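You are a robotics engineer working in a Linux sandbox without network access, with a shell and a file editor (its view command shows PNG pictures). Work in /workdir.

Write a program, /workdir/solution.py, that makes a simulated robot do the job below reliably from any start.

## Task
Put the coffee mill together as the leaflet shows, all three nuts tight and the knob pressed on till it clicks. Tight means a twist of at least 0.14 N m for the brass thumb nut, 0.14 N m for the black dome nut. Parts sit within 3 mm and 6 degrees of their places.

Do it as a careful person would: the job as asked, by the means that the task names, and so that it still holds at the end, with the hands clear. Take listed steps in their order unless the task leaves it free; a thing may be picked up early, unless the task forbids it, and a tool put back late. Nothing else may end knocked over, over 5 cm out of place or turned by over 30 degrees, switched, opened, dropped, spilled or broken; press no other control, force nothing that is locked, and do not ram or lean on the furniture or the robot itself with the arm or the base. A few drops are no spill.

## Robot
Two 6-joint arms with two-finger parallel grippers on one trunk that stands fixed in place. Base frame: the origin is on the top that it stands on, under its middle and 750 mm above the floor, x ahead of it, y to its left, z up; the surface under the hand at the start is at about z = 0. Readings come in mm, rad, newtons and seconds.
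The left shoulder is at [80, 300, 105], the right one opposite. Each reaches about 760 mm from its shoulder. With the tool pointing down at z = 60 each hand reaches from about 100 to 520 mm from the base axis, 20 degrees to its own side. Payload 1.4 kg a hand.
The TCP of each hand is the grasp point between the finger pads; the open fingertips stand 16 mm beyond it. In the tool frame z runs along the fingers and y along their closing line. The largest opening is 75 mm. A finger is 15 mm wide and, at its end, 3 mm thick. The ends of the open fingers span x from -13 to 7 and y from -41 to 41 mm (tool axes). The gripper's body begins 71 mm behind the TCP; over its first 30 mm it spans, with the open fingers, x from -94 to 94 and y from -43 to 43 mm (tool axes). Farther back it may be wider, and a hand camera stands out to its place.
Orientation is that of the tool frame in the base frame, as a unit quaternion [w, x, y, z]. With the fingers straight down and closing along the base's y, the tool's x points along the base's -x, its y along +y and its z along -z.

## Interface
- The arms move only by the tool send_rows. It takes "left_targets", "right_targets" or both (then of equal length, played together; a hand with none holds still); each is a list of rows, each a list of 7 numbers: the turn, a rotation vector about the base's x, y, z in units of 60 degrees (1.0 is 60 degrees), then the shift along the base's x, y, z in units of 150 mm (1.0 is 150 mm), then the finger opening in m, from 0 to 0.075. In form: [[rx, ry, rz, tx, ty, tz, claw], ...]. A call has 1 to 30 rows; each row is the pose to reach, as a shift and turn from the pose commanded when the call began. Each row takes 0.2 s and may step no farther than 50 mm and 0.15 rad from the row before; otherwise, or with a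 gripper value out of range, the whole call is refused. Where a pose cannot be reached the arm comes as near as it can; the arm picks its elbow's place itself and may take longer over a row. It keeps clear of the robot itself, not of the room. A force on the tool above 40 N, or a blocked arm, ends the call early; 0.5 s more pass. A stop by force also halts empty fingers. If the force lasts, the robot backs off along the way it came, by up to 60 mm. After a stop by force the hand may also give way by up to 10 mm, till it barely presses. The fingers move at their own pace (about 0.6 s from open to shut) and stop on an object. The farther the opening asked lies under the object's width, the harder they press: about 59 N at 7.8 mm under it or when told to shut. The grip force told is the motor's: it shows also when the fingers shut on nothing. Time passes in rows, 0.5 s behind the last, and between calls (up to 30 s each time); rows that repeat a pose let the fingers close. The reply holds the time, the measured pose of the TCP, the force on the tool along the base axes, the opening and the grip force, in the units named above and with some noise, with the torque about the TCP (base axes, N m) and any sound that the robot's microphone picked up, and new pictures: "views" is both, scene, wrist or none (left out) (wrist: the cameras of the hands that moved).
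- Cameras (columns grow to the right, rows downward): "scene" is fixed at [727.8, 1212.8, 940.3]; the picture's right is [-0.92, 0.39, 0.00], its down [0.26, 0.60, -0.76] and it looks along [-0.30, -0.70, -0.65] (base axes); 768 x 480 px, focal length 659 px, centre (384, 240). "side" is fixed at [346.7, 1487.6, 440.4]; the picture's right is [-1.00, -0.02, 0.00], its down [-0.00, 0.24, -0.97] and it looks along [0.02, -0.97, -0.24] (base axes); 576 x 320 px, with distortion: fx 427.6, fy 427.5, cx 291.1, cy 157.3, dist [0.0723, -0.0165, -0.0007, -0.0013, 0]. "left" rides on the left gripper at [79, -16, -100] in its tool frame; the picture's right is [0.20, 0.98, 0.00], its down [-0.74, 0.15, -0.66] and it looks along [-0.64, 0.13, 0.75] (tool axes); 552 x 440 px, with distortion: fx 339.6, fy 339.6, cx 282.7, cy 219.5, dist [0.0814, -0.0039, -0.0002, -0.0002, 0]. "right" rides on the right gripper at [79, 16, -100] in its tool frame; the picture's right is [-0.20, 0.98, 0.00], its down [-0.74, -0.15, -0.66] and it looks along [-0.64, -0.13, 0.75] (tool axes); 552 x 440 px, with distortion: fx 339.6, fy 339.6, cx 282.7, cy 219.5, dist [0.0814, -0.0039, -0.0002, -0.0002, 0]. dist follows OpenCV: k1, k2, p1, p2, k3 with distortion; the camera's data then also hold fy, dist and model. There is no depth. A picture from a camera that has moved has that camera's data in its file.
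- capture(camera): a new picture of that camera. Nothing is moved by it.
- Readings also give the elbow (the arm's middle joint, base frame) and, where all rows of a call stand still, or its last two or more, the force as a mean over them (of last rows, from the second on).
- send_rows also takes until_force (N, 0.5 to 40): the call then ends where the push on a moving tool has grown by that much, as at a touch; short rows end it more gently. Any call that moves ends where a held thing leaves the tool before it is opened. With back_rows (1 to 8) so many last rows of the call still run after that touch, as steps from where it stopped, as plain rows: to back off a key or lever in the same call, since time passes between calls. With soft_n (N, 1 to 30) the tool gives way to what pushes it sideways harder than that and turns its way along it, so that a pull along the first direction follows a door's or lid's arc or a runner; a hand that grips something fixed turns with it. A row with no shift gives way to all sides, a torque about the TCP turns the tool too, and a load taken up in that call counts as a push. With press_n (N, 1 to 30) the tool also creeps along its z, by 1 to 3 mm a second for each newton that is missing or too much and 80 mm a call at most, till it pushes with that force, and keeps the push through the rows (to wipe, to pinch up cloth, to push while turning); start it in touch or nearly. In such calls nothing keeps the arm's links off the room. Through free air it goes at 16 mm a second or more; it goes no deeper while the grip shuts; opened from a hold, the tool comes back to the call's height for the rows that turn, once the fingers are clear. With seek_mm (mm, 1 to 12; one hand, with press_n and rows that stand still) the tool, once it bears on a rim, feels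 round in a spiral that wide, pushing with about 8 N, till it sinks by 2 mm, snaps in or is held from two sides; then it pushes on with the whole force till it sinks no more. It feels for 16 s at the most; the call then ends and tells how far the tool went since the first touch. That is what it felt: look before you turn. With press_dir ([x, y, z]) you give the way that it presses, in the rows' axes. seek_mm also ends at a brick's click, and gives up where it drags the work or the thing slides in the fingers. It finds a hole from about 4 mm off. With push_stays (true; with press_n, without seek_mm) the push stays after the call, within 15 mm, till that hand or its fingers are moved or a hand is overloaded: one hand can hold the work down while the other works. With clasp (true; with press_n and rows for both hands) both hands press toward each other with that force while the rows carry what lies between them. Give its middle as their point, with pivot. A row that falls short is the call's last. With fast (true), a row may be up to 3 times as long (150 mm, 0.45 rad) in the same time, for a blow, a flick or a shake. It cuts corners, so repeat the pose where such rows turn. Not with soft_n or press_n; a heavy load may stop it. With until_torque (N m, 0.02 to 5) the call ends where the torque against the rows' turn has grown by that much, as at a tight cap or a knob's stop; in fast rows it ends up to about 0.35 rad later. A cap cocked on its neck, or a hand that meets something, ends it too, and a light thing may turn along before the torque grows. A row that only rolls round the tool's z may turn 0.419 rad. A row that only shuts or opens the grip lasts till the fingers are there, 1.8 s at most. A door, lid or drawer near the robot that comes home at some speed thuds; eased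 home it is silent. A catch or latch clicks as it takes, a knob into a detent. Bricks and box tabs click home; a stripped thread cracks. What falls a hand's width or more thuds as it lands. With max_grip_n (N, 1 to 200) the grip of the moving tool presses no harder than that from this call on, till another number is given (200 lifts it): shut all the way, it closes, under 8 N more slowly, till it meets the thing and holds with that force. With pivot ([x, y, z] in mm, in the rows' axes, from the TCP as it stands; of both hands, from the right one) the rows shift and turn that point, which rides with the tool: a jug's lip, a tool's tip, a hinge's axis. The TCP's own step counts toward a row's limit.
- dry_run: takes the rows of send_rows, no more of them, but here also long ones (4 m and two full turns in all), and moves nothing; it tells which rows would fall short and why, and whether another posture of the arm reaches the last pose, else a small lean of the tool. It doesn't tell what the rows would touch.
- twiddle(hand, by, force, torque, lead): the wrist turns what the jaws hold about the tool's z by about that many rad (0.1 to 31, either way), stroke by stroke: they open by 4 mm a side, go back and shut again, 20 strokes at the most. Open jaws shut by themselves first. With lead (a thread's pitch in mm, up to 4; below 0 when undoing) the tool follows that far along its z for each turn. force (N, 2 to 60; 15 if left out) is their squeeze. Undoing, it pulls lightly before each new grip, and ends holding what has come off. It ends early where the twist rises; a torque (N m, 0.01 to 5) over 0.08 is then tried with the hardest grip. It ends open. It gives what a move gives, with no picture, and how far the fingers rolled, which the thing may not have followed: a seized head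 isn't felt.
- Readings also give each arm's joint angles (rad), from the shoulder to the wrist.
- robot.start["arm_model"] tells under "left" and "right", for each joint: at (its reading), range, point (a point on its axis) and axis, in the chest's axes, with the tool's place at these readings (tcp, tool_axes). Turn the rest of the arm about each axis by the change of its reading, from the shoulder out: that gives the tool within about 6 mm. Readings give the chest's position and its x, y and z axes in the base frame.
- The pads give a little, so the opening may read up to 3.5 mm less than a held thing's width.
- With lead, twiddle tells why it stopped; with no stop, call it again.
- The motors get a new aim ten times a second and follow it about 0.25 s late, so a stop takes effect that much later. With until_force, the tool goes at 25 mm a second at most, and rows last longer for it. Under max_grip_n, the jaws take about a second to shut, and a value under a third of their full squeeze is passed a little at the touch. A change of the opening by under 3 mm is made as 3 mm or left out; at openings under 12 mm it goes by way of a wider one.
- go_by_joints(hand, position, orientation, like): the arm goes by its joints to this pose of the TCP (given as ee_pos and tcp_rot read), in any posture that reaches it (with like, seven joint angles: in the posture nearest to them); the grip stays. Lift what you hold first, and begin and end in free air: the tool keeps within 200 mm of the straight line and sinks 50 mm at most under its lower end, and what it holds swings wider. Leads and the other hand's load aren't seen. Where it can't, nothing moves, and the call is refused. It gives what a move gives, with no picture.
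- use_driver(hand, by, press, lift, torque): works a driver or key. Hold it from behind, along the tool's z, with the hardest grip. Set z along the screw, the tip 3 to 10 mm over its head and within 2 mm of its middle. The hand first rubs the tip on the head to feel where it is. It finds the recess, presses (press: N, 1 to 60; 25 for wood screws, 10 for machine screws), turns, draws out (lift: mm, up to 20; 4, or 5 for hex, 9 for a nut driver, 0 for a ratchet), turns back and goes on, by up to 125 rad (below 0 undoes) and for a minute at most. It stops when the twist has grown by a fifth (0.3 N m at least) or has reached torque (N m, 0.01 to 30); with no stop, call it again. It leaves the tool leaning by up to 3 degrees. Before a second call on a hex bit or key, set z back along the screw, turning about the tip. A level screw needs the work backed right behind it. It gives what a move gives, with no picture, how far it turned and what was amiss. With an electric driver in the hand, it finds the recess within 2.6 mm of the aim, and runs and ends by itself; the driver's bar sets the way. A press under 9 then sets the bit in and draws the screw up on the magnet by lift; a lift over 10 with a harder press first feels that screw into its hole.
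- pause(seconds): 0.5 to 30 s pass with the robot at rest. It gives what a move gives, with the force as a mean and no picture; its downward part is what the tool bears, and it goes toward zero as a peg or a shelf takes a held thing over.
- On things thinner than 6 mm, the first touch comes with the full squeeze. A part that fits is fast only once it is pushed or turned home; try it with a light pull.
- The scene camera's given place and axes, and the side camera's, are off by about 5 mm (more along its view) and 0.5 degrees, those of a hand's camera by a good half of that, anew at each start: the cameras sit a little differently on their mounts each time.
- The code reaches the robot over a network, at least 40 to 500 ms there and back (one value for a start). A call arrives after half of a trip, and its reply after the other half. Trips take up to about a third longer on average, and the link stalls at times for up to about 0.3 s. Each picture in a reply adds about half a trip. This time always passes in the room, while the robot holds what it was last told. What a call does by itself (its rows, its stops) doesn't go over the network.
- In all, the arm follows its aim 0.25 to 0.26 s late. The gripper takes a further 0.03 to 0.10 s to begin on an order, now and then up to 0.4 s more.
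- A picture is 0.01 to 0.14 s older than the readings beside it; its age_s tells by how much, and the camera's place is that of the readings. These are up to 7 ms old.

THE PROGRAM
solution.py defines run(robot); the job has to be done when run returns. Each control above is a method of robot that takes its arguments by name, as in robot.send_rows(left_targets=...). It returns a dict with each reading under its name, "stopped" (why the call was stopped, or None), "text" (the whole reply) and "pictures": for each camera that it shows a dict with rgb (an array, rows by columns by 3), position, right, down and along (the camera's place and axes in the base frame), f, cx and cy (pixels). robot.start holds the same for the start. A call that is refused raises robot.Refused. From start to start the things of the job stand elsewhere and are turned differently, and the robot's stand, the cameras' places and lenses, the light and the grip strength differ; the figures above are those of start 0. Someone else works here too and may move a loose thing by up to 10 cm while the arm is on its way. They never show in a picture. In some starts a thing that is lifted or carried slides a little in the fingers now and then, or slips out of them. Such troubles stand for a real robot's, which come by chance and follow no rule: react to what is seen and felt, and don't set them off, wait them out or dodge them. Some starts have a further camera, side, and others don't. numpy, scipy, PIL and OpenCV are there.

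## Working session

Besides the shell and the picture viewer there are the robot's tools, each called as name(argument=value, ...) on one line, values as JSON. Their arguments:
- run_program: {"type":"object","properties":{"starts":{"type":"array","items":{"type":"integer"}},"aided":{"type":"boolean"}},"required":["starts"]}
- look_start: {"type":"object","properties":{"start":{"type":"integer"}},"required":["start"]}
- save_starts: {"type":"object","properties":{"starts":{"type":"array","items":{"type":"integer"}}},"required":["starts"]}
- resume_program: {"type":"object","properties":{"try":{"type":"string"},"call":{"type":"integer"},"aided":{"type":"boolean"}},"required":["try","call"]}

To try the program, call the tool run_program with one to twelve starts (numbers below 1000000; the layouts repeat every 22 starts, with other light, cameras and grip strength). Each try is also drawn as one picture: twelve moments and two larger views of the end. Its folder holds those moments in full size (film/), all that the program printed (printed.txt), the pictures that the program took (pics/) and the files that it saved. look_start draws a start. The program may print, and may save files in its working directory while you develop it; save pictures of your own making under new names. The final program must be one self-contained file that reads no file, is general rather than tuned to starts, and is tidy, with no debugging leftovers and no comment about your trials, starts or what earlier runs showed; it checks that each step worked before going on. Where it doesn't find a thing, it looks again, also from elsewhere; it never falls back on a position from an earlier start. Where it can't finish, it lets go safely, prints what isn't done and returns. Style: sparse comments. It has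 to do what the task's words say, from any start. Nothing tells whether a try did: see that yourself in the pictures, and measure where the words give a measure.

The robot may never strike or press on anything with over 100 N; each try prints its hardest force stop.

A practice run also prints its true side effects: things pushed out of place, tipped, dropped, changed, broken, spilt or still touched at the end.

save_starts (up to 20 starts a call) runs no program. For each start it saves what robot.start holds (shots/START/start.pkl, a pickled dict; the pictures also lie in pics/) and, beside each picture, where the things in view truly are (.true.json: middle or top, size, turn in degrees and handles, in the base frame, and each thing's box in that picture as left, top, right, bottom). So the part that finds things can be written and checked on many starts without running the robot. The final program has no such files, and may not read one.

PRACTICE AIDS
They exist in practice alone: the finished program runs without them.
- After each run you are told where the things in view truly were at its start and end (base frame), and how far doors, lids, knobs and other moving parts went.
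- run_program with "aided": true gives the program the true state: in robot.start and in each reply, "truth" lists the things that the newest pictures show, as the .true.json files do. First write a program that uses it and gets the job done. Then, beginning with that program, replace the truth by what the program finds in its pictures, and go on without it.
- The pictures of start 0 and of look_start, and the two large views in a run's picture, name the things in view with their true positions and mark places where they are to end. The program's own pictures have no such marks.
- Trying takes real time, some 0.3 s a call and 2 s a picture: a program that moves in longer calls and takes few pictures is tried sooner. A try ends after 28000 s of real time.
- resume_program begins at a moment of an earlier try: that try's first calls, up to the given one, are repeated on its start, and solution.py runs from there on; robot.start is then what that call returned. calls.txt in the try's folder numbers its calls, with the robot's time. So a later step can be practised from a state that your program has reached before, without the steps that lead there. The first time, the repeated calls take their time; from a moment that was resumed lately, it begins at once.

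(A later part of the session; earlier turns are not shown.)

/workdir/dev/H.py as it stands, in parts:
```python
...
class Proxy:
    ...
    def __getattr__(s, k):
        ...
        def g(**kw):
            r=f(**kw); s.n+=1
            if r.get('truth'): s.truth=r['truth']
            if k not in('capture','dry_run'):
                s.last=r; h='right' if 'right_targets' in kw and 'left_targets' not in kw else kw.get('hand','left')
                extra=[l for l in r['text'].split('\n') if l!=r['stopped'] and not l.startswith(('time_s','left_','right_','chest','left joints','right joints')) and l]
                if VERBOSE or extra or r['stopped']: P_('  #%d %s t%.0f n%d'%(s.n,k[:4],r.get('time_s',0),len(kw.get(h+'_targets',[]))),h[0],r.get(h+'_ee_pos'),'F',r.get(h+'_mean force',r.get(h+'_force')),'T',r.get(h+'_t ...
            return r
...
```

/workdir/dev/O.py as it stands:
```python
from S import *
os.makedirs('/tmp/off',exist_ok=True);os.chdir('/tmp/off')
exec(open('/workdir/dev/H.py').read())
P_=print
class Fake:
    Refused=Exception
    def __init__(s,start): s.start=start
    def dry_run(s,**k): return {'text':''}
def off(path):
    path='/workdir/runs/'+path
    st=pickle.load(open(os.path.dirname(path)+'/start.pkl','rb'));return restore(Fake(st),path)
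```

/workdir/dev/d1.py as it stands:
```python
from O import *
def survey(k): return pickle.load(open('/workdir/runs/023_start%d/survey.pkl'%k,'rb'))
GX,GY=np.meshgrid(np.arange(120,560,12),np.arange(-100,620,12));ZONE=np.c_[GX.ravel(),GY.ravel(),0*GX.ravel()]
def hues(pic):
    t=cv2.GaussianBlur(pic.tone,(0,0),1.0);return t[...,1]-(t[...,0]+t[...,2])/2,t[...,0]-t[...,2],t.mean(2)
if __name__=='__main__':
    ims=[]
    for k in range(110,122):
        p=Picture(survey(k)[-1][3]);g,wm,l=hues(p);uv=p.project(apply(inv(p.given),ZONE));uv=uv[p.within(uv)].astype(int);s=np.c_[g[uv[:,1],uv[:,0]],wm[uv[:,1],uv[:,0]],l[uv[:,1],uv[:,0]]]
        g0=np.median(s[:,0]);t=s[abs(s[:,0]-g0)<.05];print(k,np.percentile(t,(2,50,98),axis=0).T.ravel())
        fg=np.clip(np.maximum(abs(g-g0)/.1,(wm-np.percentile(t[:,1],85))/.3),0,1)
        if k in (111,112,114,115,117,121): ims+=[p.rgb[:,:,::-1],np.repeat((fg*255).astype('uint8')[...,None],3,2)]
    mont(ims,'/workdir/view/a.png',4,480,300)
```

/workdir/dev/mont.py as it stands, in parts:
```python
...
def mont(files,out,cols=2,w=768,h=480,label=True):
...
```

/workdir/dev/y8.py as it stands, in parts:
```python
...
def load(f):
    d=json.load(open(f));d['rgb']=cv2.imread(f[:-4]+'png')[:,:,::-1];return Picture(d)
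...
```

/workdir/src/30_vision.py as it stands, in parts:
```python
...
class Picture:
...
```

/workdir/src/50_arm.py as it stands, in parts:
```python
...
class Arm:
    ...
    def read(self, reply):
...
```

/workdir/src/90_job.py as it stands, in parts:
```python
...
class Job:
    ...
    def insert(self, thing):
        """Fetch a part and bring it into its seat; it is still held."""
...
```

```bash
cd /workdir; for s in 220 222 228 229 230 232 233 236; do echo "--- $s"; grep -E "^!!|click|thud|^LOST" runs/028_start$s/log.txt | cut -c1-230 | sed -E 's/work advance advance //' | head -14; done
```

```text
--- 220
!! TROUBLE Slipped('the ring slipped out of the fingers') call 92 fit insert lower travel follow play <genexpr> send send
LOST ring [ 1.25  0.15 20.35] [{'name': 'ring burr', 'centre': [11.0, 188.0, 11.0], 'size': [53.0, 42.0, 22.0], 'yaw': 67.0, 'tilt': 0, 'foot_top_z': [0.0, 22.0]}]
!! TROUBLE Slipped('the wheel slipped out of the fingers') call 453 fit insert lower travel follow play <genexpr> send send
LOST wheel [-1.34 -0.08 14.71] [{'name': 'grind wheel', 'centre': [253.0, 12.0, 5.0], 'size': [40.0, 40.0, 10.0], 'yaw': 46.0, 'tilt': 0, 'foot_top_z': [0.0, 10.0]}]
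!! TROUBLE Stuck('the dome cannot be turned') call 600 fit_nut turn_back arc
!! TROUBLE Stuck('the knob is not in its place') call 725 work advance advance
!! TROUBLE Stuck('the knob is not in its place') call 762 work advance advance
!! TROUBLE Stuck('the knob cannot be brought to its place') call 777 fit_knob insert lower joints
!! TROUBLE Slipped('the knob slipped out of the fingers') call 780 recover put_back put travel follow play <genexpr> send send
!! TROUBLE Slipped('the knob slipped out of the fingers') call 783 fit_knob insert fetch take grasp jaws send send
LOST knob [ 1.53 -0.12 19.94] [{'name': 'crank knob', 'centre': [363.0, 264.0, 174.0], 'size': [29.0, 29.0, 40.0], 'yaw': 0.0, 'tilt': 1, 'foot_top_z': [153.0, 194.0]}]
--- 222
!! TROUBLE Slipped('the drawer slipped out of the fingers') call 50 fit_drawer insert lower travel follow play <genexpr> send send
LOST drawer [ -5.24 -43.17  25.08] [{'name': 'grounds drawer', 'centre': [268.0, 479.0, 21.0], 'size': [104.0, 136.0, 42.0], 'yaw': -10.0, 'tilt': 0, 'foot_top_z': [0.0, 42.0]}]
LOST nut 1 [480.   448.     7.35] [{'name': 'brass thumb nut', 'centre': [402.0, 440.0, 8.0], 'size': [22.0, 22.0, 15.0], 'yaw': -75.0, 'tilt': 0, 'foot_top_z': [0.0, 15.0]}]
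  #530 send t953 n30 l [308.2, -7.6, 250.1] F [-0.6, -1.2, -0.1] T [0.03, 0.0, -0.04] w 0.0 46.0 stopped in row 22 (left hand): the held thing left the tool; the commanded pose is now the measured one heard: thud
!! TROUBLE Slipped('the wheel slipped out of the fingers') call 531 fit insert lower travel follow play <genexpr> send send
LOST wheel [-3.28 -0.07 13.59] [{'name': 'grind wheel', 'centre': [353.0, -47.0, 5.0], 'size': [40.0, 40.0, 10.0], 'yaw': -11.0, 'tilt': 0, 'foot_top_z': [0.0, 10.0]}]
!! TROUBLE Stuck('the knob is not in its place') call 754 work advance advance
!! TROUBLE Stuck('the knob is not in its place') call 797 work advance advance
!! TROUBLE Stuck('the knob is not in its place') call 840 work advance advance
!! TROUBLE Stuck('the knob is not in its place') call 885 work advance advance
!! TROUBLE Stuck('the knob is not in its place') call 929 work advance advance
--- 228
!! TROUBLE Stuck('the left hand cannot reach') call 208 fit_nut insert fetch take line
!! TROUBLE Stuck('the left hand cannot reach') call 209 recover put_back put travel
!! TROUBLE Slipped('the nut 1 slipped out of the fingers') call 210 fit_nut enter jaws send send
LOST nut 1 [ 5.68  0.01 18.42] [{'name': 'brass thumb nut', 'centre': [703.0, 292.0, 8.0], 'size': [22.0, 22.0, 15.0], 'yaw': 179.0, 'tilt': 0, 'foot_top_z': [0.0, 15.0]}]
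LOST nut 1 [513.24 329.48   7.36] [{'name': 'brass thumb nut', 'centre': [516.0, 410.0, 8.0], 'size': [22.0, 22.0, 15.0], 'yaw': -179.0, 'tilt': 0, 'foot_top_z': [0.0, 15.0]}]
!! TROUBLE Stuck('the dome cannot be turned') call 612 fit_nut turn_back arc
!! TROUBLE Stuck('the dome cannot be turned') call 635 fit_nut turn_back arc
!! TROUBLE Stuck('the dome cannot be turned') call 658 fit_nut turn_back arc
!! TROUBLE Stuck('the knob could not be taken') call 1003 fit_knob insert fetch
!! TROUBLE Stuck('the knob is not in its place') call 1070 work advance advance
!! TROUBLE Stuck('the knob cannot be brought to its place') call 1088 fit_knob insert lower pass_gate sink joints
!! TROUBLE Slipped('the knob slipped out of the fingers') call 1091 recover put_back put travel follow play <genexpr> send send
!! TROUBLE Slipped('the knob slipped out of the fingers') call 1095 fit_knob insert fetch take grasp travel park travel follow play <genexpr> send send
LOST knob [ 1.76  0.07 19.84] [{'name': 'crank knob', 'centre': [114.0, -9.0, 176.0], 'size': [29.0, 29.0, 40.0], 'yaw': 49.0, 'tilt': 4, 'foot_top_z': [155.0, 197.0]}]
--- 229
LOST nut 1 [774.8  379.74   7.36] [{'name': 'brass thumb nut', 'centre': [730.0, 370.0, 8.0], 'size': [22.0, 22.0, 15.0], 'yaw': -32.0, 'tilt': 0, 'foot_top_z': [0.0, 15.0]}]
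LOST nut 1 [728.96 365.72   7.35] [{'name': 'brass thumb nut', 'centre': [610.0, 346.0, 8.0], 'size': [22.0, 22.0, 15.0], 'yaw': -31.0, 'tilt': 0, 'foot_top_z': [0.0, 15.0]}]
!! TROUBLE Stuck('the body is not where it was') call 240 fit_nut insert lower watch
LOST body [284.96  27.79  46.47] [{'name': 'coffee mill body', 'centre': [349.0, 46.0, 47.0], 'size': [140.0, 138.0, 93.0], 'yaw': 115.0, 'tilt': 0, 'foot_top_z': [0.0, 93.0]}]
!! TROUBLE Stuck('there is no room to build the mill') call 252 place_body choose_site
!! TROUBLE Stuck('there is no room to build the mill') call 252 place_body choose_site
!! TROUBLE Stuck('there is no room to build the mill') call 252 place_body choose_site
!! TROUBLE Stuck('there is no room to build the mill') call 252 place_body choose_site
--- 230
!! TROUBLE Stuck('the spindle cannot be brought to its place') call 188 fit insert lower joints
!! TROUBLE Stuck('the left hand cannot reach') call 344 fit_nut insert fetch rearrange rake line
!! TROUBLE Stuck('the left hand cannot reach') call 350 fit_nut insert fetch rearrange rake line
!! TROUBLE Stuck('the left hand cannot reach') call 356 fit_nut insert fetch rearrange rake line
!! TROUBLE Stuck('the left hand cannot reach') call 362 fit_nut insert fetch rearrange rake line
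LOST nut 2 [708.2  453.78   7.36] [{'name': 'brass thumb nut', 'centre': [586.0, 427.0, 8.0], 'size': [22.0, 22.0, 15.0], 'yaw': 87.0, 'tilt': 0, 'foot_top_z': [0.0, 15.0]}]
LOST lid [ 111.71 -145.      6.8 ] [{'name': 'hopper lid', 'centre': [139.0, -61.0, 7.0], 'size': [82.0, 82.0, 14.0], 'yaw': 76.0, 'tilt': 0, 'foot_top_z': [0.0, 14.0]}]
!! TROUBLE Stuck('the right arm is held up') call 607 fit_nut insert fetch rearrange shift take grasp travel
!! TROUBLE Stuck('the right arm is held up') call 632 fit_nut insert lower travel
!! TROUBLE Stuck('the right arm is held up') call 656 fit_nut insert fetch take grasp travel
!! TROUBLE Stuck('the dome cannot be turned') call 742 fit_nut turn_back arc
!! TROUBLE Stuck('the dome cannot be turned') call 766 fit_nut turn_back arc
--- 232
!! TROUBLE Stuck('the drawer does not go in') call 216 fit_drawer insert
!! TROUBLE Slipped('the drawer slipped out of the fingers') call 245 fit_drawer insert lower travel follow play <genexpr> send send
LOST drawer [  3.   -43.06  26.01] [{'name': 'grounds drawer', 'centre': [239.0, 690.0, 21.0], 'size': [104.0, 136.0, 42.0], 'yaw': -85.0, 'tilt': 0, 'foot_top_z': [0.0, 42.0]}]
LOST drawer [239.   690.    20.75] [{'name': 'grounds drawer', 'centre': [287.0, 764.0, 21.0], 'size': [104.0, 136.0, 42.0], 'yaw': -82.0, 'tilt': 0, 'foot_top_z': [0.0, 42.0]}]
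!! TROUBLE Stuck('the drawer does not go in') call 415 fit_drawer insert
!! TROUBLE Stuck('the drawer does not go in') call 580 fit_drawer insert
!! TROUBLE Stuck('the drawer does not go in') call 746 fit_drawer insert
--- 233
LOST drawer [450.77 417.86  20.74] [{'name': 'grounds drawer', 'centre': [484.0, 343.0, 21.0], 'size': [104.0, 136.0, 42.0], 'yaw': -135.0, 'tilt': 0, 'foot_top_z': [0.0, 42.0]}]
!! TROUBLE Stuck('the left hand cannot reach') call 153 fit insert fetch rearrange shift take line
!! TROUBLE Stuck('the left hand cannot reach') call 154 recover put_back put travel
!! TROUBLE Slipped('the hopper slipped out of the fingers') call 157 fit insert fetch rearrange shift take grasp jaws send send
LOST hopper [ 16.54 -38.59  24.53] [{'name': 'copper hopper', 'centre': [711.0, 444.0, 23.0], 'size': [127.0, 127.0, 46.0], 'yaw': 93.0, 'tilt': 0, 'foot_top_z': [0.0, 46.0]}]
!! TROUBLE Stuck('the left arm is held up') call 537 fit insert fetch take grasp travel
!! TROUBLE Stuck('the left arm is held up') call 548 fit insert fetch take grasp travel
!! TROUBLE Stuck('the left arm is held up') call 560 fit insert fetch take grasp travel
!! TROUBLE Stuck('the left arm is held up') call 574 fit insert fetch take grasp travel
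!! TROUBLE Stuck('the left arm is held up') call 588 fit insert fetch take grasp travel
--- 236
!! TROUBLE Stuck('the knob is not in its place') call 568 work advance advance
!! TROUBLE Stuck('the knob is not in its place') call 607 work advance advance
!! TROUBLE Stuck('the knob is not in its place') call 643 work advance advance
!! TROUBLE Stuck('the knob is not in its place') call 679 work advance advance
!! TROUBLE Stuck('the knob cannot be brought to its place') call 696 fit_knob insert lower pass_gate sink joints
!! TROUBLE Stuck('the left hand cannot reach') call 696 recover put_back put travel
!! TROUBLE Stuck('the left hand cannot reach') call 696 recover put_back put travel
!! TROUBLE Stuck('the left hand cannot reach') call 696 recover put_back put travel
```

```bash
cd /workdir; for s in 222 236; do echo "--- $s"; sed -n '/== CK wheel/,$p' runs/028_start$s/log.txt | sed -n '/== CK crank/,/TROUBLE/p' | grep -v "^   see.* s0" | cut -c1-170 | awk '/stroke/{n++; if(n>2 && $0 !~ /False/) next} 1' | head -64; done; grep -h "heard" runs/028_start*/log.txt | sed 's/.*heard/heard/' | sort | uniq -c
```

```text
--- 222
== CK crank call 596 t 1047.6 real 1918
  to_seat dome left w21 lean24 q[-0.57 -0.03  2.31  0.44  0.01 -0.07]
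   truth dome [312.0, 143.0, 52.0] -16.0 1 [42.0, 62.0] est-true [ 0.1 -2.   0.6] yaw -20.4 tilt 0.3
  take (True, 'dome', 19.5, 'level 2.4/2.5', 'call', 610, 't', 1065.4, None)
   see#612 hopper FAILED 0.39 p0.17 [ 1.4  0.7  0.9 -2.2 -1.6 -1.4]
   see#612 spindle FAILED 0.41 p0.14 [-1.  -0.2  0.1  0.1 -0.  -8.9]
   see#612 spindle FAILED 0.44 p0.14 [ -0.7  -0.2  -0.   -0.   -0.3 -13.2]
   see#614 hopper FAILED 0.55 p0.24 [-0.1 -1.2 -0.7 -1.5 -1.1 -1.3]
  sink 9.1 [ 0.  -1.5  8.9 -0.   0.1 -0.3] F[2.  0.1 0.6]
  sink 2.7 [ 0.4 -0.4  6.4 -0.1 -0.4  0.1] F[ 0.3 -0.1  2. ]
   see#625 hopper FAILED 0.52 p0.21 [ 1.6 -2.   1.8 -0.8 -4.4  1. ]
  stroke 180>45 at 45 f15 True tq 0.11 w21.3
  stroke 180>45 at 45 f15 True tq 0.12 w21.0
  #667 send t1264 n10 l [408.1, 221.5, 170.5] F [2.6, -0.2, 1.7] T [-0.04, 0.05, -0.01] w 20.1 11.6 stopped in row 10 (left hand): the torque grew by the amount asked; th
  stroke 180>45 at 57 f15 False tq -0.06 w20.1
  #670 send t1270 n20 l [403.7, 215.5, 174.7] F [-2.2, 0.4, -0.7] T [0.01, -0.05, -0.05] w 20.7 59.7 stopped in row 3 (left hand): the torque grew by the amount asked; th
  stroke 180>45 at 164 f200 False tq -0.04 w20.7
  #673 send t1274 n20 l [404.4, 215.6, 174.7] F [-1.8, 1.4, -1.0] T [-0.01, -0.05, -0.05] w 19.5 59.7 stopped in row 3 (left hand): the torque grew by the amount asked; t
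  stroke 180>45 at 169 f200 False tq -0.01 w19.5
  tighten (True, 'dome', 'left', np.float64(-0.848048096156426))
  #676 send t1279 n4 l [401.4, 213.3, 175.5] F [-2.73, 2.27, -1.45] T [-0.19, -0.1, -0.15] w 33.6 0.0  left hand out of reach, approached as far as the arm can: row 1 (ro
   see#679 crank FAILED 0.15 p0.82 [ 0.9 -1.9  1.3  3.5 -0.1  2.6]
   truth dome [406.0, 216.0, 164.0] -69.0 1 [154.0, 175.0] est-true [ 2.4 -0.4 -0.1] yaw -43.2 tilt 0.4
  seated (True, 'dome', array([ 0.42, -0.24,  0.21]), 'tilt 0.3', None)
== CK dome call 687 t 1298.4 real 3178
  to_seat none knob
  to_spot knob left w29 lean90 q[-0.06  0.76  1.17  1.09 -0.09 -0.79] to 435/9/118 tilt80
   truth knob [507.0, 295.0, 52.0] 133.0 81 [34.0, 69.0] est-true [ 0.9 -0.4  0. ] yaw -47.1 tilt 80.1
  take (True, 'knob', 27.0, 'level 21.3/22.0', 'call', 702, 't', 1319.9, None)
   truth knob [487.0, 389.0, 13.0] 0.0 79 [-9.0, 35.0] est-true [-1.6  1.1  0.1] yaw 114.4 tilt 80.4
  put ('knob', array([-0.4, -3.4, -2.4,  3.9, -0.1, -0.7]), None)
  to_seat knob left w29 lean30 q[ 0.47  0.67  1.45  1.06 -0.85 -1.68]
   truth knob [486.0, 388.0, 53.0] 1.0 79 [30.0, 75.0] est-true [-0.5  1.1  0.5] yaw 115.5 tilt 80.4
  take (True, 'knob', 26.7, 'level 22.1/22.0', 'call', 725, 't', 1355.0, None)
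   see#728 drawer FAILED 0.56 p0.17 [ 1.4  3.2 -0.5 -0.3  0.9  2.1]
   see#728 dome FAILED 0.51 p0.52 [ 0.2 -1.2 -0.4 -0.9 -1.6 -0.4]
   see#730 drawer FAILED 0.55 p0.16 [ 1.4  3.1 -0.6 -0.2  0.5  2. ]
   see#730 dome FAILED 0.48 p0.52 [ 0.2 -1.2 -0.7 -1.3 -1.7 -0.3]
  sink 11.3 [ 2.   2.  17.3  0.8 -0.9  0. ] F[0.9 0.3 3.9]
   see#735 dome FAILED 0.46 p0.50 [-0.2 -0.8 -1.5 -0.7 -1.6 -0.3]
  peck (15.8, True, array([ 1. , -0.7, 11.9, -0.3, -0.5,  0. ]))
  sink 6.0 [ 2.4 -1.2  7.  -0.4 -0.5 -0.1] F[3.1 0.9 0. ]
  #742 send t1383 n3 l [346.8, 154.3, 183.4] F [-0.1, 0.5, 12.0] T [0.07, 0.01, 0.05] w 26.7 59.9  heard: snap
  press (False, array([ 8. ,  1. , -3.4,  0.8, -2.5,  0.5]))
   truth knob [354.0, 148.0, 173.0] 117.0 1 [152.0, 193.0] est-true [-0.   0.6  0.9] yaw -80.7 tilt 2.7
  seated (True, 'knob', array([ 0.95, -0.87,  0.15]), 'tilt 0.4', None)
!! TROUBLE Stuck('the knob is not in its place') call 754 work advance advance
--- 236
== CK crank call 412 t 823.0 real 1788
  to_seat dome left w21 lean18 q[-1.44 -0.13  2.36  0.55 -0.02 -0.09]
   truth dome [100.0, 55.0, 53.0] 51.0 0 [43.0, 63.0] est-true [-0.5 -1.9  0.6] yaw 51.0 tilt 0.1
  take (True, 'dome', 20.9, 'level 2.4/2.5', 'call', 425, 't', 841.6, None)
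   see#427 crank FAILED 0.47 p0.55 [-1.2 -0.3  0.2  0.1 -0.1 -0.3]
   see#429 crank FAILED 0.55 p0.52 [-0.9 -0.4  0.4  0.1  0.  -0.1]
  sink 9.1 [-1.3 -0.9  7.4 -0.2  0.   0. ] F[ 1.7  0.1 -0.3]
  sink 2.7 [ 0.1 -0.7  6.9 -0.4  0.5  0. ] F[-2.1  1.2 -0.3]
  stroke 59>-82 at -82 f15 True tq 0.11 w20.2
  stroke 59>-82 at -81 f15 True tq 0.16 w20.2
  #450 send t899 n10 l [372.4, 168.4, 176.0] F [-1.9, 1.3, -0.8] T [0.01, 0.0, -0.07] w 20.2 15.7 stopped in row 3 (left hand): the torque grew by the amount asked; the c
  stroke 59>-82 at 25 f15 False tq 0.01 w20.2
  #455 send t917 n21 l [375.2, 171.0, 176.6] F [0.9, 0.3, -0.6] T [0.05, 0.05, -0.04] w 19.7 52.9 stopped in row 12 (left hand): the torque grew by the amount asked; the 
  stroke 59>-82 at -9 f200 False tq -0.04 w19.7
  #484 send t1054 n21 l [379.4, 170.2, 174.1] F [1.7, -0.8, 0.3] T [-0.01, 0.0, -0.02] w 19.7 53.7 stopped in row 17 (left hand): the torque grew by the amount asked; the
  stroke 59>-82 at -42 f200 False tq 0.04 w19.7
  #487 send t1060 n21 l [375.1, 166.7, 175.5] F [-2.9, 1.6, 0.6] T [-0.02, -0.06, -0.03] w 19.7 53.2 stopped in row 4 (left hand): the torque grew by the amount asked; th
  stroke 59>-82 at 42 f200 False tq 0.02 w19.7
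  tighten (True, 'dome', 'left', np.float64(-0.9612616959383189))
   see#492 crank FAILED 0.14 p0.79 [ 0.3 -2.4  0.1  3.1 -1.5  3.4]
   see#492 crank FAILED 0.59 p0.79 [  1.1  -8.3  -8.2   1.1 -15.    5.1]
   see#494 crank FAILED 0.38 p0.78 [ 0.7 -4.5 -2.   4.7 -7.2  4.9]
   truth dome [377.0, 172.0, 164.0] -47.0 0 [154.0, 174.0] est-true [ 1.5  0.4 -0.8] yaw -113.0 tilt 0.1
  seated (True, 'dome', array([0.01, 0.05, 0.04]), 'tilt 0.1', None)
== CK dome call 503 t 1093.7 real 3055
  to_seat none knob
  to_spot knob left w29 lean78 q[ 0.32  0.4   1.75  0.99 -0.02  0.49] to 306/2/110 tilt80
   truth knob [367.0, 369.0, 57.0] -125.0 81 [39.0, 74.0] est-true [ 0.9  0.7 -0.2] yaw 50.5 tilt 80.5
  take (True, 'knob', 27.4, 'level 22.7/22.0', 'call', 519, 't', 1115.5, None)
   truth knob [367.0, 332.0, 13.0] -8.0 79 [-9.0, 35.0] est-true [-0.6  0.3  0.1] yaw 106.7 tilt 80.4
  put ('knob', array([-0. , -5.6,  0. ,  3.4,  0. , -0.6]), None)
  to_seat knob left w29 lean30 q[ 0.48  0.3   2.03  1.01 -0.85 -1.93]
   truth knob [367.0, 331.0, 57.0] -8.0 79 [35.0, 79.0] est-true [-0.4  1.4  0.5] yaw 105.9 tilt 80.4
  take (True, 'knob', 27.1, 'level 22.4/22.0', 'call', 545, 't', 1152.6, None)
  sink 11.3 [-0.4  1.1 10.  -0.   0.2  0.1] F[ 1.9 -0.1  1.9]
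  sink 6.0 [-0.   0.8  4.6  0.2  0.2  0. ] F[3.  0.5 0.4]
  #558 send t1175 n3 l [454.8, 148.6, 187.8] F [-3.5, -0.7, 17.7] T [0.11, -0.01, 0.06] w 27.1 52.9  heard: snap
  press (False, array([ 6. ,  6.2, -2.7,  3.9, -2.5, -2.2]))
   truth knob [459.0, 144.0, 173.0] 124.0 1 [153.0, 193.0] est-true [ 0.5 -0.3  0.5] yaw -78.9 tilt 0.9
  seated (True, 'knob', array([0.48, 0.26, 0.11]), 'tilt 0.2', None)
!! TROUBLE Stuck('the knob is not in its place') call 568 work advance advance
      4 heard: snap
      1 heard: thud
```

```bash
cd /workdir; cat dev/mont.py; sed -n '/tighten (True, .dome/,/== CK dome/p' runs/028_start222/log.txt | cut -c1-260; ls runs/028_start222/o | awk '$1>="0676" && $1<"0690"' | tr '\n' ' '
```

```text
import sys,cv2,numpy as np
def mont(files,out,cols=2,w=768,h=480,label=True):
    ims=[]
    for f in files:
        im=cv2.imread(f) if isinstance(f,str) else f
        s=min(w/im.shape[1],h/im.shape[0])
        im=cv2.resize(im,None,fx=s,fy=s,interpolation=cv2.INTER_AREA if s<1 else cv2.INTER_CUBIC)
        c=np.zeros((h,w,3),np.uint8); c[:im.shape[0],:im.shape[1]]=im[:h,:w]
        if label and isinstance(f,str): cv2.putText(c,f[-40:],(3,14),0,0.45,(0,255,255),1)
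        ims.append(c)
    while len(ims)%cols: ims.append(np.zeros((h,w,3),np.uint8))
    cv2.imwrite(out,np.vstack([np.hstack(ims[i:i+cols]) for i in range(0,len(ims),cols)]))
if __name__=='__main__':
    mont(sys.argv[5:],sys.argv[1],int(sys.argv[2]),int(sys.argv[3]),int(sys.argv[4]))
  tighten (True, 'dome', 'left', np.float64(-0.848048096156426))
  #676 send t1279 n4 l [401.4, 213.3, 175.5] F [-2.73, 2.27, -1.45] T [-0.19, -0.1, -0.15] w 33.6 0.0  left hand out of reach, approached as far as the arm can: row 1 (row 1: joint 4 at its end (1 is at the shoulder); short by 0.0 mm and 0.052 rad)
   see#679 body s0.84 p0.15 inn [-2.2  1.6  1.  -0.4  0.   0.1] MOVED
   see#679 hopper s0.73 p0.76 inn [-1.7  0.3  0.3  0.2  0.3  0.1] 
   see#679 crank FAILED 0.15 p0.82 [ 0.9 -1.9  1.3  3.5 -0.1  2.6]
   see#679 crank s0.69 p0.81 inn [  2.9  -3.   -3.7   2.4 -11.5   0.5] MOVED
   see#679 lid s0.83 p0.64 inn [-0.2  0.2  0.4 -1.8 -0.5 -1.1] MOVED
   see#679 wheel s0.62 p0.54 inn [ 0.4  0.3  0.6 -0.8 -0.1  1.5] 
   see#679 nut 1 s0.72 p0.92 inn [ 1.7  1.   0.9 -2.   2.7 -0.3] 
  stroke 180>114 at 114 f27 True tq 0.15 w21.0
   see#684 crank s0.74 p0.78 inn [-1.2 -0.7  0.7  0.1  0.4  0.5] 
   see#687 crank s0.80 p0.57 inn [0.4 0.  0.1 0.6 0.8 0.9] 
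   see#687 lid s0.71 p0.21 inn [-0.6 -2.6 -0.7  1.5  0.2 -0.5] 
   see#687 knob s0.82 p0.54 inn [ 0.2  0.2  0.5 -0.3  0.   0. ] 
   see#687 wheel s0.43 p0.57 inn [ 0.2  0.5 -0.3  0.8 -0.2  1.4] 
   see#687 dome s0.71 p0.65 inn [1.2 0.1 0.1 1.9 0.4 1.5] 
   truth dome [406.0, 216.0, 164.0] -69.0 1 [154.0, 175.0] est-true [ 2.4 -0.4 -0.1] yaw -43.2 tilt 0.4
  seated (True, 'dome', array([ 0.42, -0.24,  0.21]), 'tilt 0.3', None)
== CK dome call 687 t 1298.4 real 3178
0679.jpg 0684.jpg 0687.jpg 
```

```bash
cd /workdir; sed -n '/== CK hopper/,/TROUBLE/p' runs/028_start229/log.txt | grep -v "^   see.* s0" | cut -c1-330 | head -40; python dev/mont.py view/a.png 3 512 320 $(ls runs/028_start229/film/*.png | sed -n '7,12p')
```

```text
== CK hopper call 171 t 317.1 real 392
  to_seat none nut 1
  to_spot none nut 1
  raking ('nut 1', '720/6/-32', 0, 'lean', 62.0, array([780.98, 386.97,   9.2 ]), array([-63.08,  -7.59,   0.  ]))
  raking ('nut 1', '720/6/-32', 0, 'lean', 62.0, array([780.98, 386.97,   9.2 ]), array([-63.08,  -7.59,   0.  ]))
  #172 send t324 n4 l [288.4, 42.1, 150.3] F [-0.91, 0.84, -0.45] T [-0.03, -0.03, 0.01] w 8.7 55.0  stops so far: 1, the hardest at 40 N
  #173 send t328 n28 l [539.4, 154.5, 170.6] F [0.5, 0.3, 0.3] T [0.01, 0.02, 0.0] w 0.0 40.5 stopped in row 14 (left hand): the held thing left the tool; the commanded pose is now the measured one stops so far: 1, the hardest at 40 N
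  #174 go_b t330 n0 l [540.7, 155.8, 170.6] F [-7.5, 0.5, -3.3] T [0.0, -0.02, 0.08] w 0.0 40.7  stops so far: 1, the hardest at 40 N
  #175 send t334 n15 l [787.7, 377.7, 50.3] F [-7.1, -0.3, 0.3] T [0.02, 0.0, 0.01] w 0.0 40.4  stops so far: 1, the hardest at 40 N
  raking ('nut 1', '719/6/-31', 0, 'lean', 62.0, array([780.78, 380.66,   9.2 ]), array([-63.14,  -7.04,   0.  ]))
  #177 send t336 n4 l [787.7, 377.9, 50.8] F [-3.23, -0.67, 0.57] T [-0.03, -0.01, -0.01] w 0.0 40.4  stops so far: 1, the hardest at 40 N
  #178 send t338 n3 l [786.0, 371.4, 44.2] F [6.9, 1.2, -0.8] T [0.01, 0.08, 0.02] w 0.0 40.3  stops so far: 1, the hardest at 40 N
  #179 send t341 n10 l [789.7, 372.1, 14.4] F [-1.2, 0.3, 3.4] T [0.0, 0.12, 0.04] w 0.0 40.5  stops so far: 1, the hardest at 40 N
  #180 send t348 n30 l [738.7, 371.4, 11.1] F [5.5, 1.4, -0.4] T [0.04, -0.09, 0.07] w 0.0 40.7  stops so far: 1, the hardest at 40 N
  #181 send t349 n4 l [730.0, 368.9, 10.7] F [2.9, 1.3, 0.8] T [0.02, -0.09, -0.01] w 0.0 40.4  stops so far: 1, the hardest at 40 N
  #182 send t352 n11 l [729.6, 369.4, 64.1] F [-0.1, -0.4, -1.7] T [0.03, -0.06, 0.0] w 0.0 40.4  stops so far: 1, the hardest at 40 N
  #183 send t358 n23 l [183.6, 542.2, 378.8] F [0.0, 0.0, 0.9] T [0.01, -0.01, 0.1] w 0.0 40.0  stops so far: 1, the hardest at 40 N
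LOST nut 1 [774.8  379.74   7.36] [{'name': 'brass thumb nut', 'centre': [730.0, 370.0, 8.0], 'size': [22.0, 22.0, 15.0], 'yaw': -32.0, 'tilt': 0, 'foot_top_z': [0.0, 15.0]}]
  to_seat none nut 1
  to_spot none nut 1
  raking ('nut 1', '673/5/-31', 0, 'lean', 52.99999999999999, array([753.26, 372.68,  10.92]), array([-143.74,  -15.02,    0.  ]))
  to_spot knob left w29 lean30 q[ 0.27  0.68  1.49  0.44 -0.71 -0.76] to 218/-15/-120 tilt0
  #187 send t375 n4 l [183.5, 541.4, 377.5] F [0.67, -0.03, 0.43] T [0.0, 0.01, -0.01] w 53.0 0.1  stops so far: 1, the hardest at 40 N
  #188 send t379 n18 l [570.8, 357.9, 64.4] F [0.4, 0.2, 0.1] T [0.02, 0.01, -0.01] w 53.0 0.1  stops so far: 1, the hardest at 40 N
  #190 send t382 n4 l [572.7, 362.6, 42.0] F [0.0, 0.0, 0.4] T [0.0, 0.09, 0.06] w 49.0 0.1  stops so far: 1, the hardest at 40 N
  #192 send t386 n12 l [571.0, 364.4, 16.9] F [0.1, 0.4, 1.1] T [0.05, 0.03, -0.02] w 49.0 0.1  stops so far: 1, the hardest at 40 N
  #194 send t388 n2 l [570.2, 358.3, 18.1] F [1.2, 0.9, 0.7] T [-0.04, 0.02, -0.02] w 49.0 0.0  stops so far: 1, the hardest at 40 N
  #195 send t389 n2 l [570.5, 360.2, 19.8] F [1.6, 1.1, -0.4] T [0.0, 0.01, -0.03] w 49.0 0.0  stops so far: 1, the hardest at 40 N
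  #196 send t390 n2 l [568.9, 360.8, 15.8] F [1.7, 0.7, -0.6] T [-0.03, 0.02, -0.04] w 49.0 0.1  stops so far: 1, the hardest at 40 N
  #197 send t392 n4 l [568.0, 360.9, 16.7] F [-0.55, -0.01, -0.11] T [-0.01, -0.06, -0.02] w 25.9 55.1  stops so far: 1, the hardest at 40 N
  #198 send t394 n8 l [568.4, 361.4, 60.9] F [-0.3, 0.3, -1.4] T [0.0, -0.04, -0.02] w 25.9 55.1  stops so far: 1, the hardest at 40 N
   truth knob [580.0, 353.0, 58.0] -19.0 81 [40.0, 77.0] est-true [-1.   5.5 -0.1] yaw 150.0 tilt 80.5
  take (True, 'knob', 25.9, 'level 23.5/22.0', 'call', 199, 't', 394.5, None)
  #200 send t401 n23 l [275.0, 243.6, 88.1] F [0.1, 0.9, 0.9] T [0.04, 0.02, 0.01] w 25.9 54.6  stops so far: 1, the hardest at 40 N
  #202 send t404 n6 l [275.8, 243.6, 52.9] F [0.6, 0.0, 2.5] T [0.0, 0.13, 0.09] w 25.9 54.6  stops so far: 1, the hardest at 40 N
  #203 send t405 n4 l [275.3, 242.1, 50.7] F [0.1, 1.2, 5.7] T [0.17, -0.06, -0.06] w 25.9 55.2  stops so far: 1, the hardest at 40 N
  #204 send t407 n3 l [275.2, 242.3, 50.8] F [1.5, 0.6, -0.4] T [0.01, 0.03, 0.01] w 25.9 54.7  stops so far: 1, the hardest at 40 N
  #205 send t409 n4 l [275.6, 242.4, 50.5] F [0.83, 0.29, -0.49] T [-0.01, 0.02, 0.01] w 48.9 0.2  stops so far: 1, the hardest at 40 N
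  #206 send t411 n7 l [275.9, 242.3, 94.6] F [0.8, 0.7, -1.6] T [0.03, -0.05, -0.03] w 48.9 0.0  stops so far: 1, the hardest at 40 N
   truth knob [278.0, 238.0, 20.0] 60.0 0 [0.0, 40.0] est-true [-0.6  0.   0. ] yaw -120.0 tilt 0.0
```

```bash
cd /workdir; cat > dev/tb.sh <<'E'
#!/bin/bash
# tb.sh run start n-th-trouble lines-before
f=runs/$(printf %03d $1)_start$2/log.txt
grep -v "^   see.* s0" $f | sed -E 's/ *stops so far.*//; s/the commanded pose is now the measured one//; s/np.float64//g; s/approached as far as the arm can: //' | grep -vE "^  #.* w [0-9.]+ [0-9.]+ *$" | awk -v n=$3 '{print} /^!! TROUBLE/{k++; if(k==n) exit}' | tail -${4:-8} | cut -c1-${5:-250}
E
chmod +x dev/tb.sh; sed -i "s/not l.startswith(('time_s'/not l.startswith(('stops so far','time_s'/" dev/H.py
for s in 220 222 229; do grep -B2 -m2 -E "stopped in row.*(force|block)" runs/028_start$s/log.txt | grep -v "^   see" | cut -c1-260; done; echo; dev/tb.sh 28 228 1 4; echo; dev/tb.sh 28 233 1 4; echo;  dev/tb.sh 28 230 1 4; dev/tb.sh 28 230 2 4; echo; dev/tb.sh 28 230 6 5;echo; dev/tb.sh 28 233 4 5
```

```text
  sink 6.0 [-0.2 -0.5  4.4  0.3 -0.1  0. ] F[ 3.4 -0.6  0.9]
  #713 send t1577 n4 l [508.6, 135.8, 189.1] F [1.5, -1.2, 15.0] T [0.16, 0.03, -0.01] w 26.6 58.9  heard: snap
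  #718 send t1585 n3 l [511.6, 135.7, 191.4] F [-5.4, 2.2, 2.4] T [-0.23, -0.12, 0.04] w 26.6 59.4 stopped in row 3 (left hand): the force on the tool passed its limit at 40 N (the readings are from after the stop); the commanded pose is now the measured one s
--
  #753 send t1651 n3 l [496.5, 129.7, 186.7] F [1.5, -2.6, 21.7] T [-0.07, -0.19, 0.01] w 26.6 59.3  stops so far: 1, the hardest at 40 N
  #754 send t1653 n4 l [496.4, 129.7, 184.9] F [4.3, -4.2, 29.0] T [-0.09, -0.13, 0.01] w 26.6 58.9  stops so far: 1, the hardest at 40 N
  #755 send t1655 n3 l [498.9, 126.0, 198.7] F [2.3, -1.5, 6.5] T [0.06, 0.13, -0.04] w 26.6 58.7 stopped in row 3 (left hand): the arm was blocked; the commanded pose is now the measured one stops so far: 2, the hardest at 40 N
  sink 11.3 [-1.4 -2.4  8.2 -0.8  0.7  0.1] F[ 1.9 -0.3 -0.1]
  sink 6.0 [-1.9 -1.9  2.8 -1.   0.7  0.1] F[ 0.8 -0.7 -1.1]
  #790 send t1450 n3 l [351.5, 150.0, 187.0] F [-2.8, 1.2, 0.7] T [-0.22, 0.22, 0.06] w 27.0 59.8 stopped in row 3 (left hand): the force on the tool passed its limit at 40 N (the readings are from after the stop); the commanded pose is now the measured one st
--
  #920 send t1635 n3 l [350.4, 150.0, 180.7] F [-1.9, -0.5, 29.2] T [-0.15, -0.05, -0.01] w 27.0 59.8  stops so far: 1, the hardest at 40 N
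  #921 send t1636 n3 l [350.6, 149.5, 178.9] F [-4.4, 1.6, 30.2] T [-0.15, -0.07, 0.0] w 27.0 60.4  stops so far: 1, the hardest at 40 N
  #922 send t1637 n3 l [356.2, 146.2, 188.5] F [-1.1, 0.5, 1.3] T [-0.25, 0.23, -0.02] w 27.0 60.2 stopped in row 3 (left hand): the force on the tool passed its limit at 40 N (the readings are from after the stop); the commanded pose is now the measured one s
  #20 send t51 n4 l [292.6, 36.3, 79.1] F [1.46, -2.26, 2.57] T [0.01, 0.12, 0.0] w 30.7 0.1 stopped in row 1 (left hand): the force on the tool passed its limit at 40 N (the readings are from after the stop); the commanded pose is now the measured one stops s

  seated (True, 'hopper', array([ 0.12, -0.14, -0.06]), 'tilt 0.1', None)
== CK hopper call 195 t 321.5 real 431
  to_seat nut 1 left w22 lean42 q[-0.01  1.09  0.72  0.6  -0.02 -0.05]
!! TROUBLE Stuck('the left hand cannot reach') call 208 work advance advance fit_nut insert fetch take line

== CK spindle call 140 t 220.5 real 285
  to_seat none hopper
  to_spot hopper left w3 lean54 q[0.21 1.06 0.78 0.39 0.27 0.12] to 436/15/59 tilt0
!! TROUBLE Stuck('the left hand cannot reach') call 153 work advance advance fit insert fetch rearrange shift take line

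  to_seat spindle right w10 lean30 q[ 1.35  0.17  1.86  0.65 -0.18 -0.32]
   truth spindle [151.0, 77.0, 102.0] -120.0 1 [45.0, 159.0] est-true [-1.  -0.1  0.6] yaw -118.8 tilt 0.6
  take (True, 'spindle', 9.1, 'level 49.4/50.0', 'call', 188, 't', 286.0, None)
!! TROUBLE Stuck('the spindle cannot be brought to its place') call 188 work advance advance fit insert lower joints
  raking ('nut 2', '666/13/92', 0, 'lean', 47.0, array([731.94, 459.43,  11.93]), array([-140.66,  -33.43,    0.  ]))
  raking ('nut 2', '666/13/92', 0, 'lean', 47.0, array([731.94, 459.43,  11.93]), array([-140.66,  -33.43,    0.  ]))
  raking ('nut 2', '666/13/91', 0, 'lean', 47.0, array([731.89, 459.7 ,  11.93]), array([-140.67,  -33.38,    0.  ]))
!! TROUBLE Stuck('the left hand cannot reach') call 344 work advance advance fit_nut insert fetch rearrange rake line

  to_spot dome right w21 lean0 q[ 2.16  0.2   2.03  0.94 -0.04  0.83] to 391/-85/-75 tilt0
  #604 send t1164 n29 r [-126.6, -97.3, 274.1] F [-1.6, 0.9, 3.9] T [-0.02, -0.05, -0.04] w 45.1 0.0  right hand out of reach, row 20 (row 20: the arm would meet the robot's body; short by 23.0 mm and 0.087 rad)
  #606 send t1166 n10 r [-126.5, -97.2, 274.1] F [-1.1, -0.4, 1.5] T [0.01, -0.08, -0.05] w 45.1 0.0  right hand out of reach, row 1 (row 1: the arm would meet the robot's body; short by 27.0 mm and 0.105 rad)
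  #607 send t1167 n10 r [-126.5, -97.2, 274.0] F [-0.2, 0.7, 0.0] T [0.0, -0.02, -0.03] w 45.1 0.0  right hand out of reach, row 1 (row 1: the arm would meet the robot's body; short by 27.0 mm and 0.105 rad)
!! TROUBLE Stuck('the right arm is held up') call 607 work advance advance fit_nut insert fetch rearrange shift take grasp travel

  to_seat wheel left w39 lean18 q[-1.7  -0.5   2.6   1.03  0.34  1.45]
  #532 send t834 n30 l [49.4, 150.7, 74.0] F [-1.1, 2.0, -2.7] T [0.01, 0.01, 0.06] w 63.1 0.1  left hand out of reach, row 30 (row 30: the arm would meet the robot's body; short by 7.0 mm and 0.052 rad)
  #534 send t836 n3 l [51.0, 152.1, 72.8] F [0.7, -0.1, 0.8] T [-0.05, 0.04, 0.0] w 63.1 0.1  left hand out of reach, row 1 (row 1: the arm would meet the robot's body; short by 7.0 mm and 0.052 rad)
  #536 send t837 n2 l [51.8, 152.0, 73.1] F [-2.9, 2.4, -4.1] T [-0.09, -0.02, 0.08] w 63.1 0.1  left hand out of reach, row 1 (row 1: the arm would meet the robot's body; short by 20.0 mm and 0.122 rad)
!! TROUBLE Stuck('the left arm is held up') call 537 work advance advance fit insert fetch take grasp travel
```

```bash
cd /workdir; grep -h -B3 "held thing left" runs/028_start*/log.txt runs/025_start3/log.txt | grep -E "take|left the" | cut -c1-150; cat > /tmp/s1.py <<'E'
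import sys;sys.path.insert(0,'/workdir/dev')
from O import *
for s in (220,222,232):
    w=off('028_start%d/ck_survey.pkl'%s);A=pickle.load(open('/workdir/runs/028_start%d/arm.pkl'%s,'rb'))
    log=open('/workdir/runs/028_start%d/log.txt'%s).read()
    import re
    for m in re.finditer(r'#(\d+) send t(\d+).*stopped in row (\d+) .*held thing left',log):
        n,t,row=map(int,m.groups());a=[x for x in A if x[0]<=n]
        print(s,n,t,row,[(x[0],len(x[4]),x[7]) for x in a[-3:]])
E
OMP_NUM_THREADS=1 python /tmp/s1.py; for s in 220 222 228 230 233 236; do echo -n "$s: "; grep -c "^  take (True" runs/028_start$s/log.txt; done; grep -A3 -h "^  take (True" runs/028_start*/log.txt | grep MOVED | head -20
```

```text
  take (True, 'ring', 40.3, 'level 14.5/14.0', 'call', 90, 't', 177.4, None)
  #91 send t181 n30 l [-33.4, 186.9, 74.8] F [0.6, 0.8, -0.5] T [-0.01, -0.01, -0.04] w 0.0 39.7 stopped in row 4 (left hand): the held thing left the
  take (True, 'wheel', 37.4, 'level 1.6/1.5', 'call', 451, 't', 1000.9, None)
  #452 send t1004 n14 l [233.2, 26.1, 177.5] F [0.0, 0.8, -0.3] T [0.04, 0.02, -0.03] w 0.0 45.2 stopped in row 4 (left hand): the held thing left the
  take (True, 'knob', 27.0, 'level 22.7/22.0', 'call', 777, 't', 1695.2, None)
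  #779 send t1704 n21 l [294.2, 284.5, 127.7] F [1.4, -1.0, 0.7] T [-0.05, -0.08, -0.01] w 0.0 44.6 stopped in row 19 (left hand): the held thing left
  take (True, 'drawer', 9.3, 'level 30.8/31.0', 'call', 48, 't', 100.4, None)
  #49 send t103 n25 l [261.7, 474.6, 147.6] F [-1.1, 0.4, 0.7] T [-0.02, 0.03, 0.0] w 0.0 46.1 stopped in row 5 (left hand): the held thing left the t
  take (True, 'wheel', 37.8, 'level 2.8/1.5', 'call', 528, 't', 937.9, None)
  #530 send t953 n30 l [308.2, -7.6, 250.1] F [-0.6, -1.2, -0.1] T [0.03, 0.0, -0.04] w 0.0 46.0 stopped in row 22 (left hand): the held thing left th
  #1090 send t1848 n18 r [87.0, -122.1, 134.9] F [0.4, -1.3, -1.1] T [0.01, -0.01, 0.04] w 0.0 46.3 stopped in row 16 (right hand): the held thing lef
  #173 send t328 n28 l [539.4, 154.5, 170.6] F [0.5, 0.3, 0.3] T [0.01, 0.02, 0.0] w 0.0 40.5 stopped in row 14 (left hand): the held thing left the t
  take (True, 'drawer', 9.1, 'level 30.5/31.0', 'call', 243, 't', 444.1, None)
  #244 send t446 n30 l [238.1, 631.9, 193.5] F [0.4, -0.9, -2.8] T [0.08, -0.04, -0.06] w 0.0 37.5 stopped in row 4 (left hand): the held thing left t
  #221 send t388 n13 l [443.4, 220.8, 98.6] F [8.3, -2.3, 2.4] T [0.07, 0.02, 0.02] w 0.0 4.4 stopped in row 3 (left hand): the held thing left the to
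  #49 send t98 n6 l [387.4, 144.9, 59.3] F [0.8, -0.1, 2.3] T [0.0, 0.07, -0.01] w 0.0 43.2 stopped in row 6 (left hand): the held thing left the tool
220 91 181 4 [(87, 2, None), (88, 4, None), (89, 13, 'ring')]
220 452 1004 4 [(448, 2, None), (449, 4, None), (450, 8, 'wheel')]
220 779 1704 19 [(775, 4, None), (776, 15, 'knob'), (778, 10, 'knob')]
222 49 103 5 [(45, 2, None), (46, 4, None), (47, 13, 'drawer')]
222 530 953 22 [(526, 4, None), (527, 13, 'wheel'), (529, 30, 'wheel')]
232 244 446 4 [(240, 2, None), (241, 4, None), (242, 12, 'drawer')]
220: 19
222: 23
228: 26
230: 13
233: 9
236: 17
   see#653 knob s0.85 p0.79 inn [-1.3 -0.4 -0.8 -0.5  3.4  0.3] MOVED
   see#93 drawer s0.64 p0.59 inn [ 0.7 -0.3 -4.4 -0.7  0.2  0.3] MOVED
   see#511 crank s0.60 p0.54 inn [-0.9  0.2 -0.9 -0.6  0.  -1.4] MOVED
   see#863 knob s0.74 p0.81 inn [ 2.   2.2 -0.6  3.3 -3.3 -2.6] MOVED
   see#26 crank s0.61 p0.38 inn [ 2.6 -3.  15.7  2.1  0.2  0.7] MOVED
   see#338 spindle s0.53 p0.65 inn [ 0.1 -1.5  1.5  0.4 -0.5 -5.1] MOVED
   see#1048 crank s0.77 p0.74 inn [ 4.9  2.  -0.4  1.7 -3.  -4.7] MOVED
   see#1088 knob s0.85 p0.80 inn [-1.5 -3.  -0.1 -5.6  2.4 -1.9] MOVED
   see#191 block s0.96 p0.41 inn [ 3.9 -0.1  0.  -0.1  0.   0.2] MOVED
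   see#286 nut 1 s0.71 p0.72 inn [ 0.6 -1.2 -3.8 -0.2 -0.5  0.4] MOVED
   see#57 body s0.63 p0.42 inn [-4.7 -4.   6.7 -0.4  4.5 -1.5] MOVED
   see#446 drawer s0.64 p0.57 inn [ 0.8 -0.1 -5.   0.  -0.2 -0.3] MOVED
   see#312 spindle s0.46 p0.58 inn [-0.1  0.7  1.   0.7  0.7 -7.8] MOVED
   see#549 hopper s0.70 p0.13 inn [-0.5  1.2 -0.3  2.1  1.5 -2.1] MOVED
   see#590 crank s0.85 p0.30 inn [ 1.2 -0.2 -0.9  5.7 -1.6 -1.5] MOVED
   see#626 knob s0.75 p0.80 inn [ 0.7  2.4 -0.8  4.2 -1.6  2.1] MOVED
   see#626 crank s0.81 p0.31 inn [  2.    4.2   7.8   2.5  -4.4 -16.7] MOVED
   see#662 knob s0.82 p0.81 inn [-1.2  1.6 -0.5  4.   2.6  3.2] MOVED
   see#662 crank s0.65 p0.45 inn [ -6.2   4.6  10.2  -2.2  -5.5 -11.8] MOVED
   see#696 knob s0.76 p0.80 inn [-3.3  2.  -0.5  4.1  5.5 -1.2] MOVED
```

```bash
cd /workdir
cd dev; cat > /tmp/v1.py <<'E'
import sys;sys.path.insert(0,'/workdir/dev')
from d1 import *
S=survey(114);ims=[]
for r in S[:13]:
    im=r[3]['rgb'][:,:,::-1];ims.append(np.ascontiguousarray(np.rot90(im,1 if r[0]=='left' else -1)))
    p=Picture(r[3]);print(r[0],p.given[:3,3].round(),end='; ')
mont(ims[:12],'/workdir/view/a.png',6,290,364)
E
OMP_NUM_THREADS=1 python /tmp/v1.py
```

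```text
left [ 38. 110. 347.]; left [225. 199. 349.]; left [220. 406. 346.]; left [ 50. 489. 348.]; left [-113.  638.  364.]; left [114. 676. 362.]; left [319. 579. 363.]; left [430. 381. 366.]; left [411. 151. 363.]; left [245. 203. 419.]; right [  39. -108.  348.]; right [ 215. -185.  349.]; right [ 254. -219.  420.]; 
```

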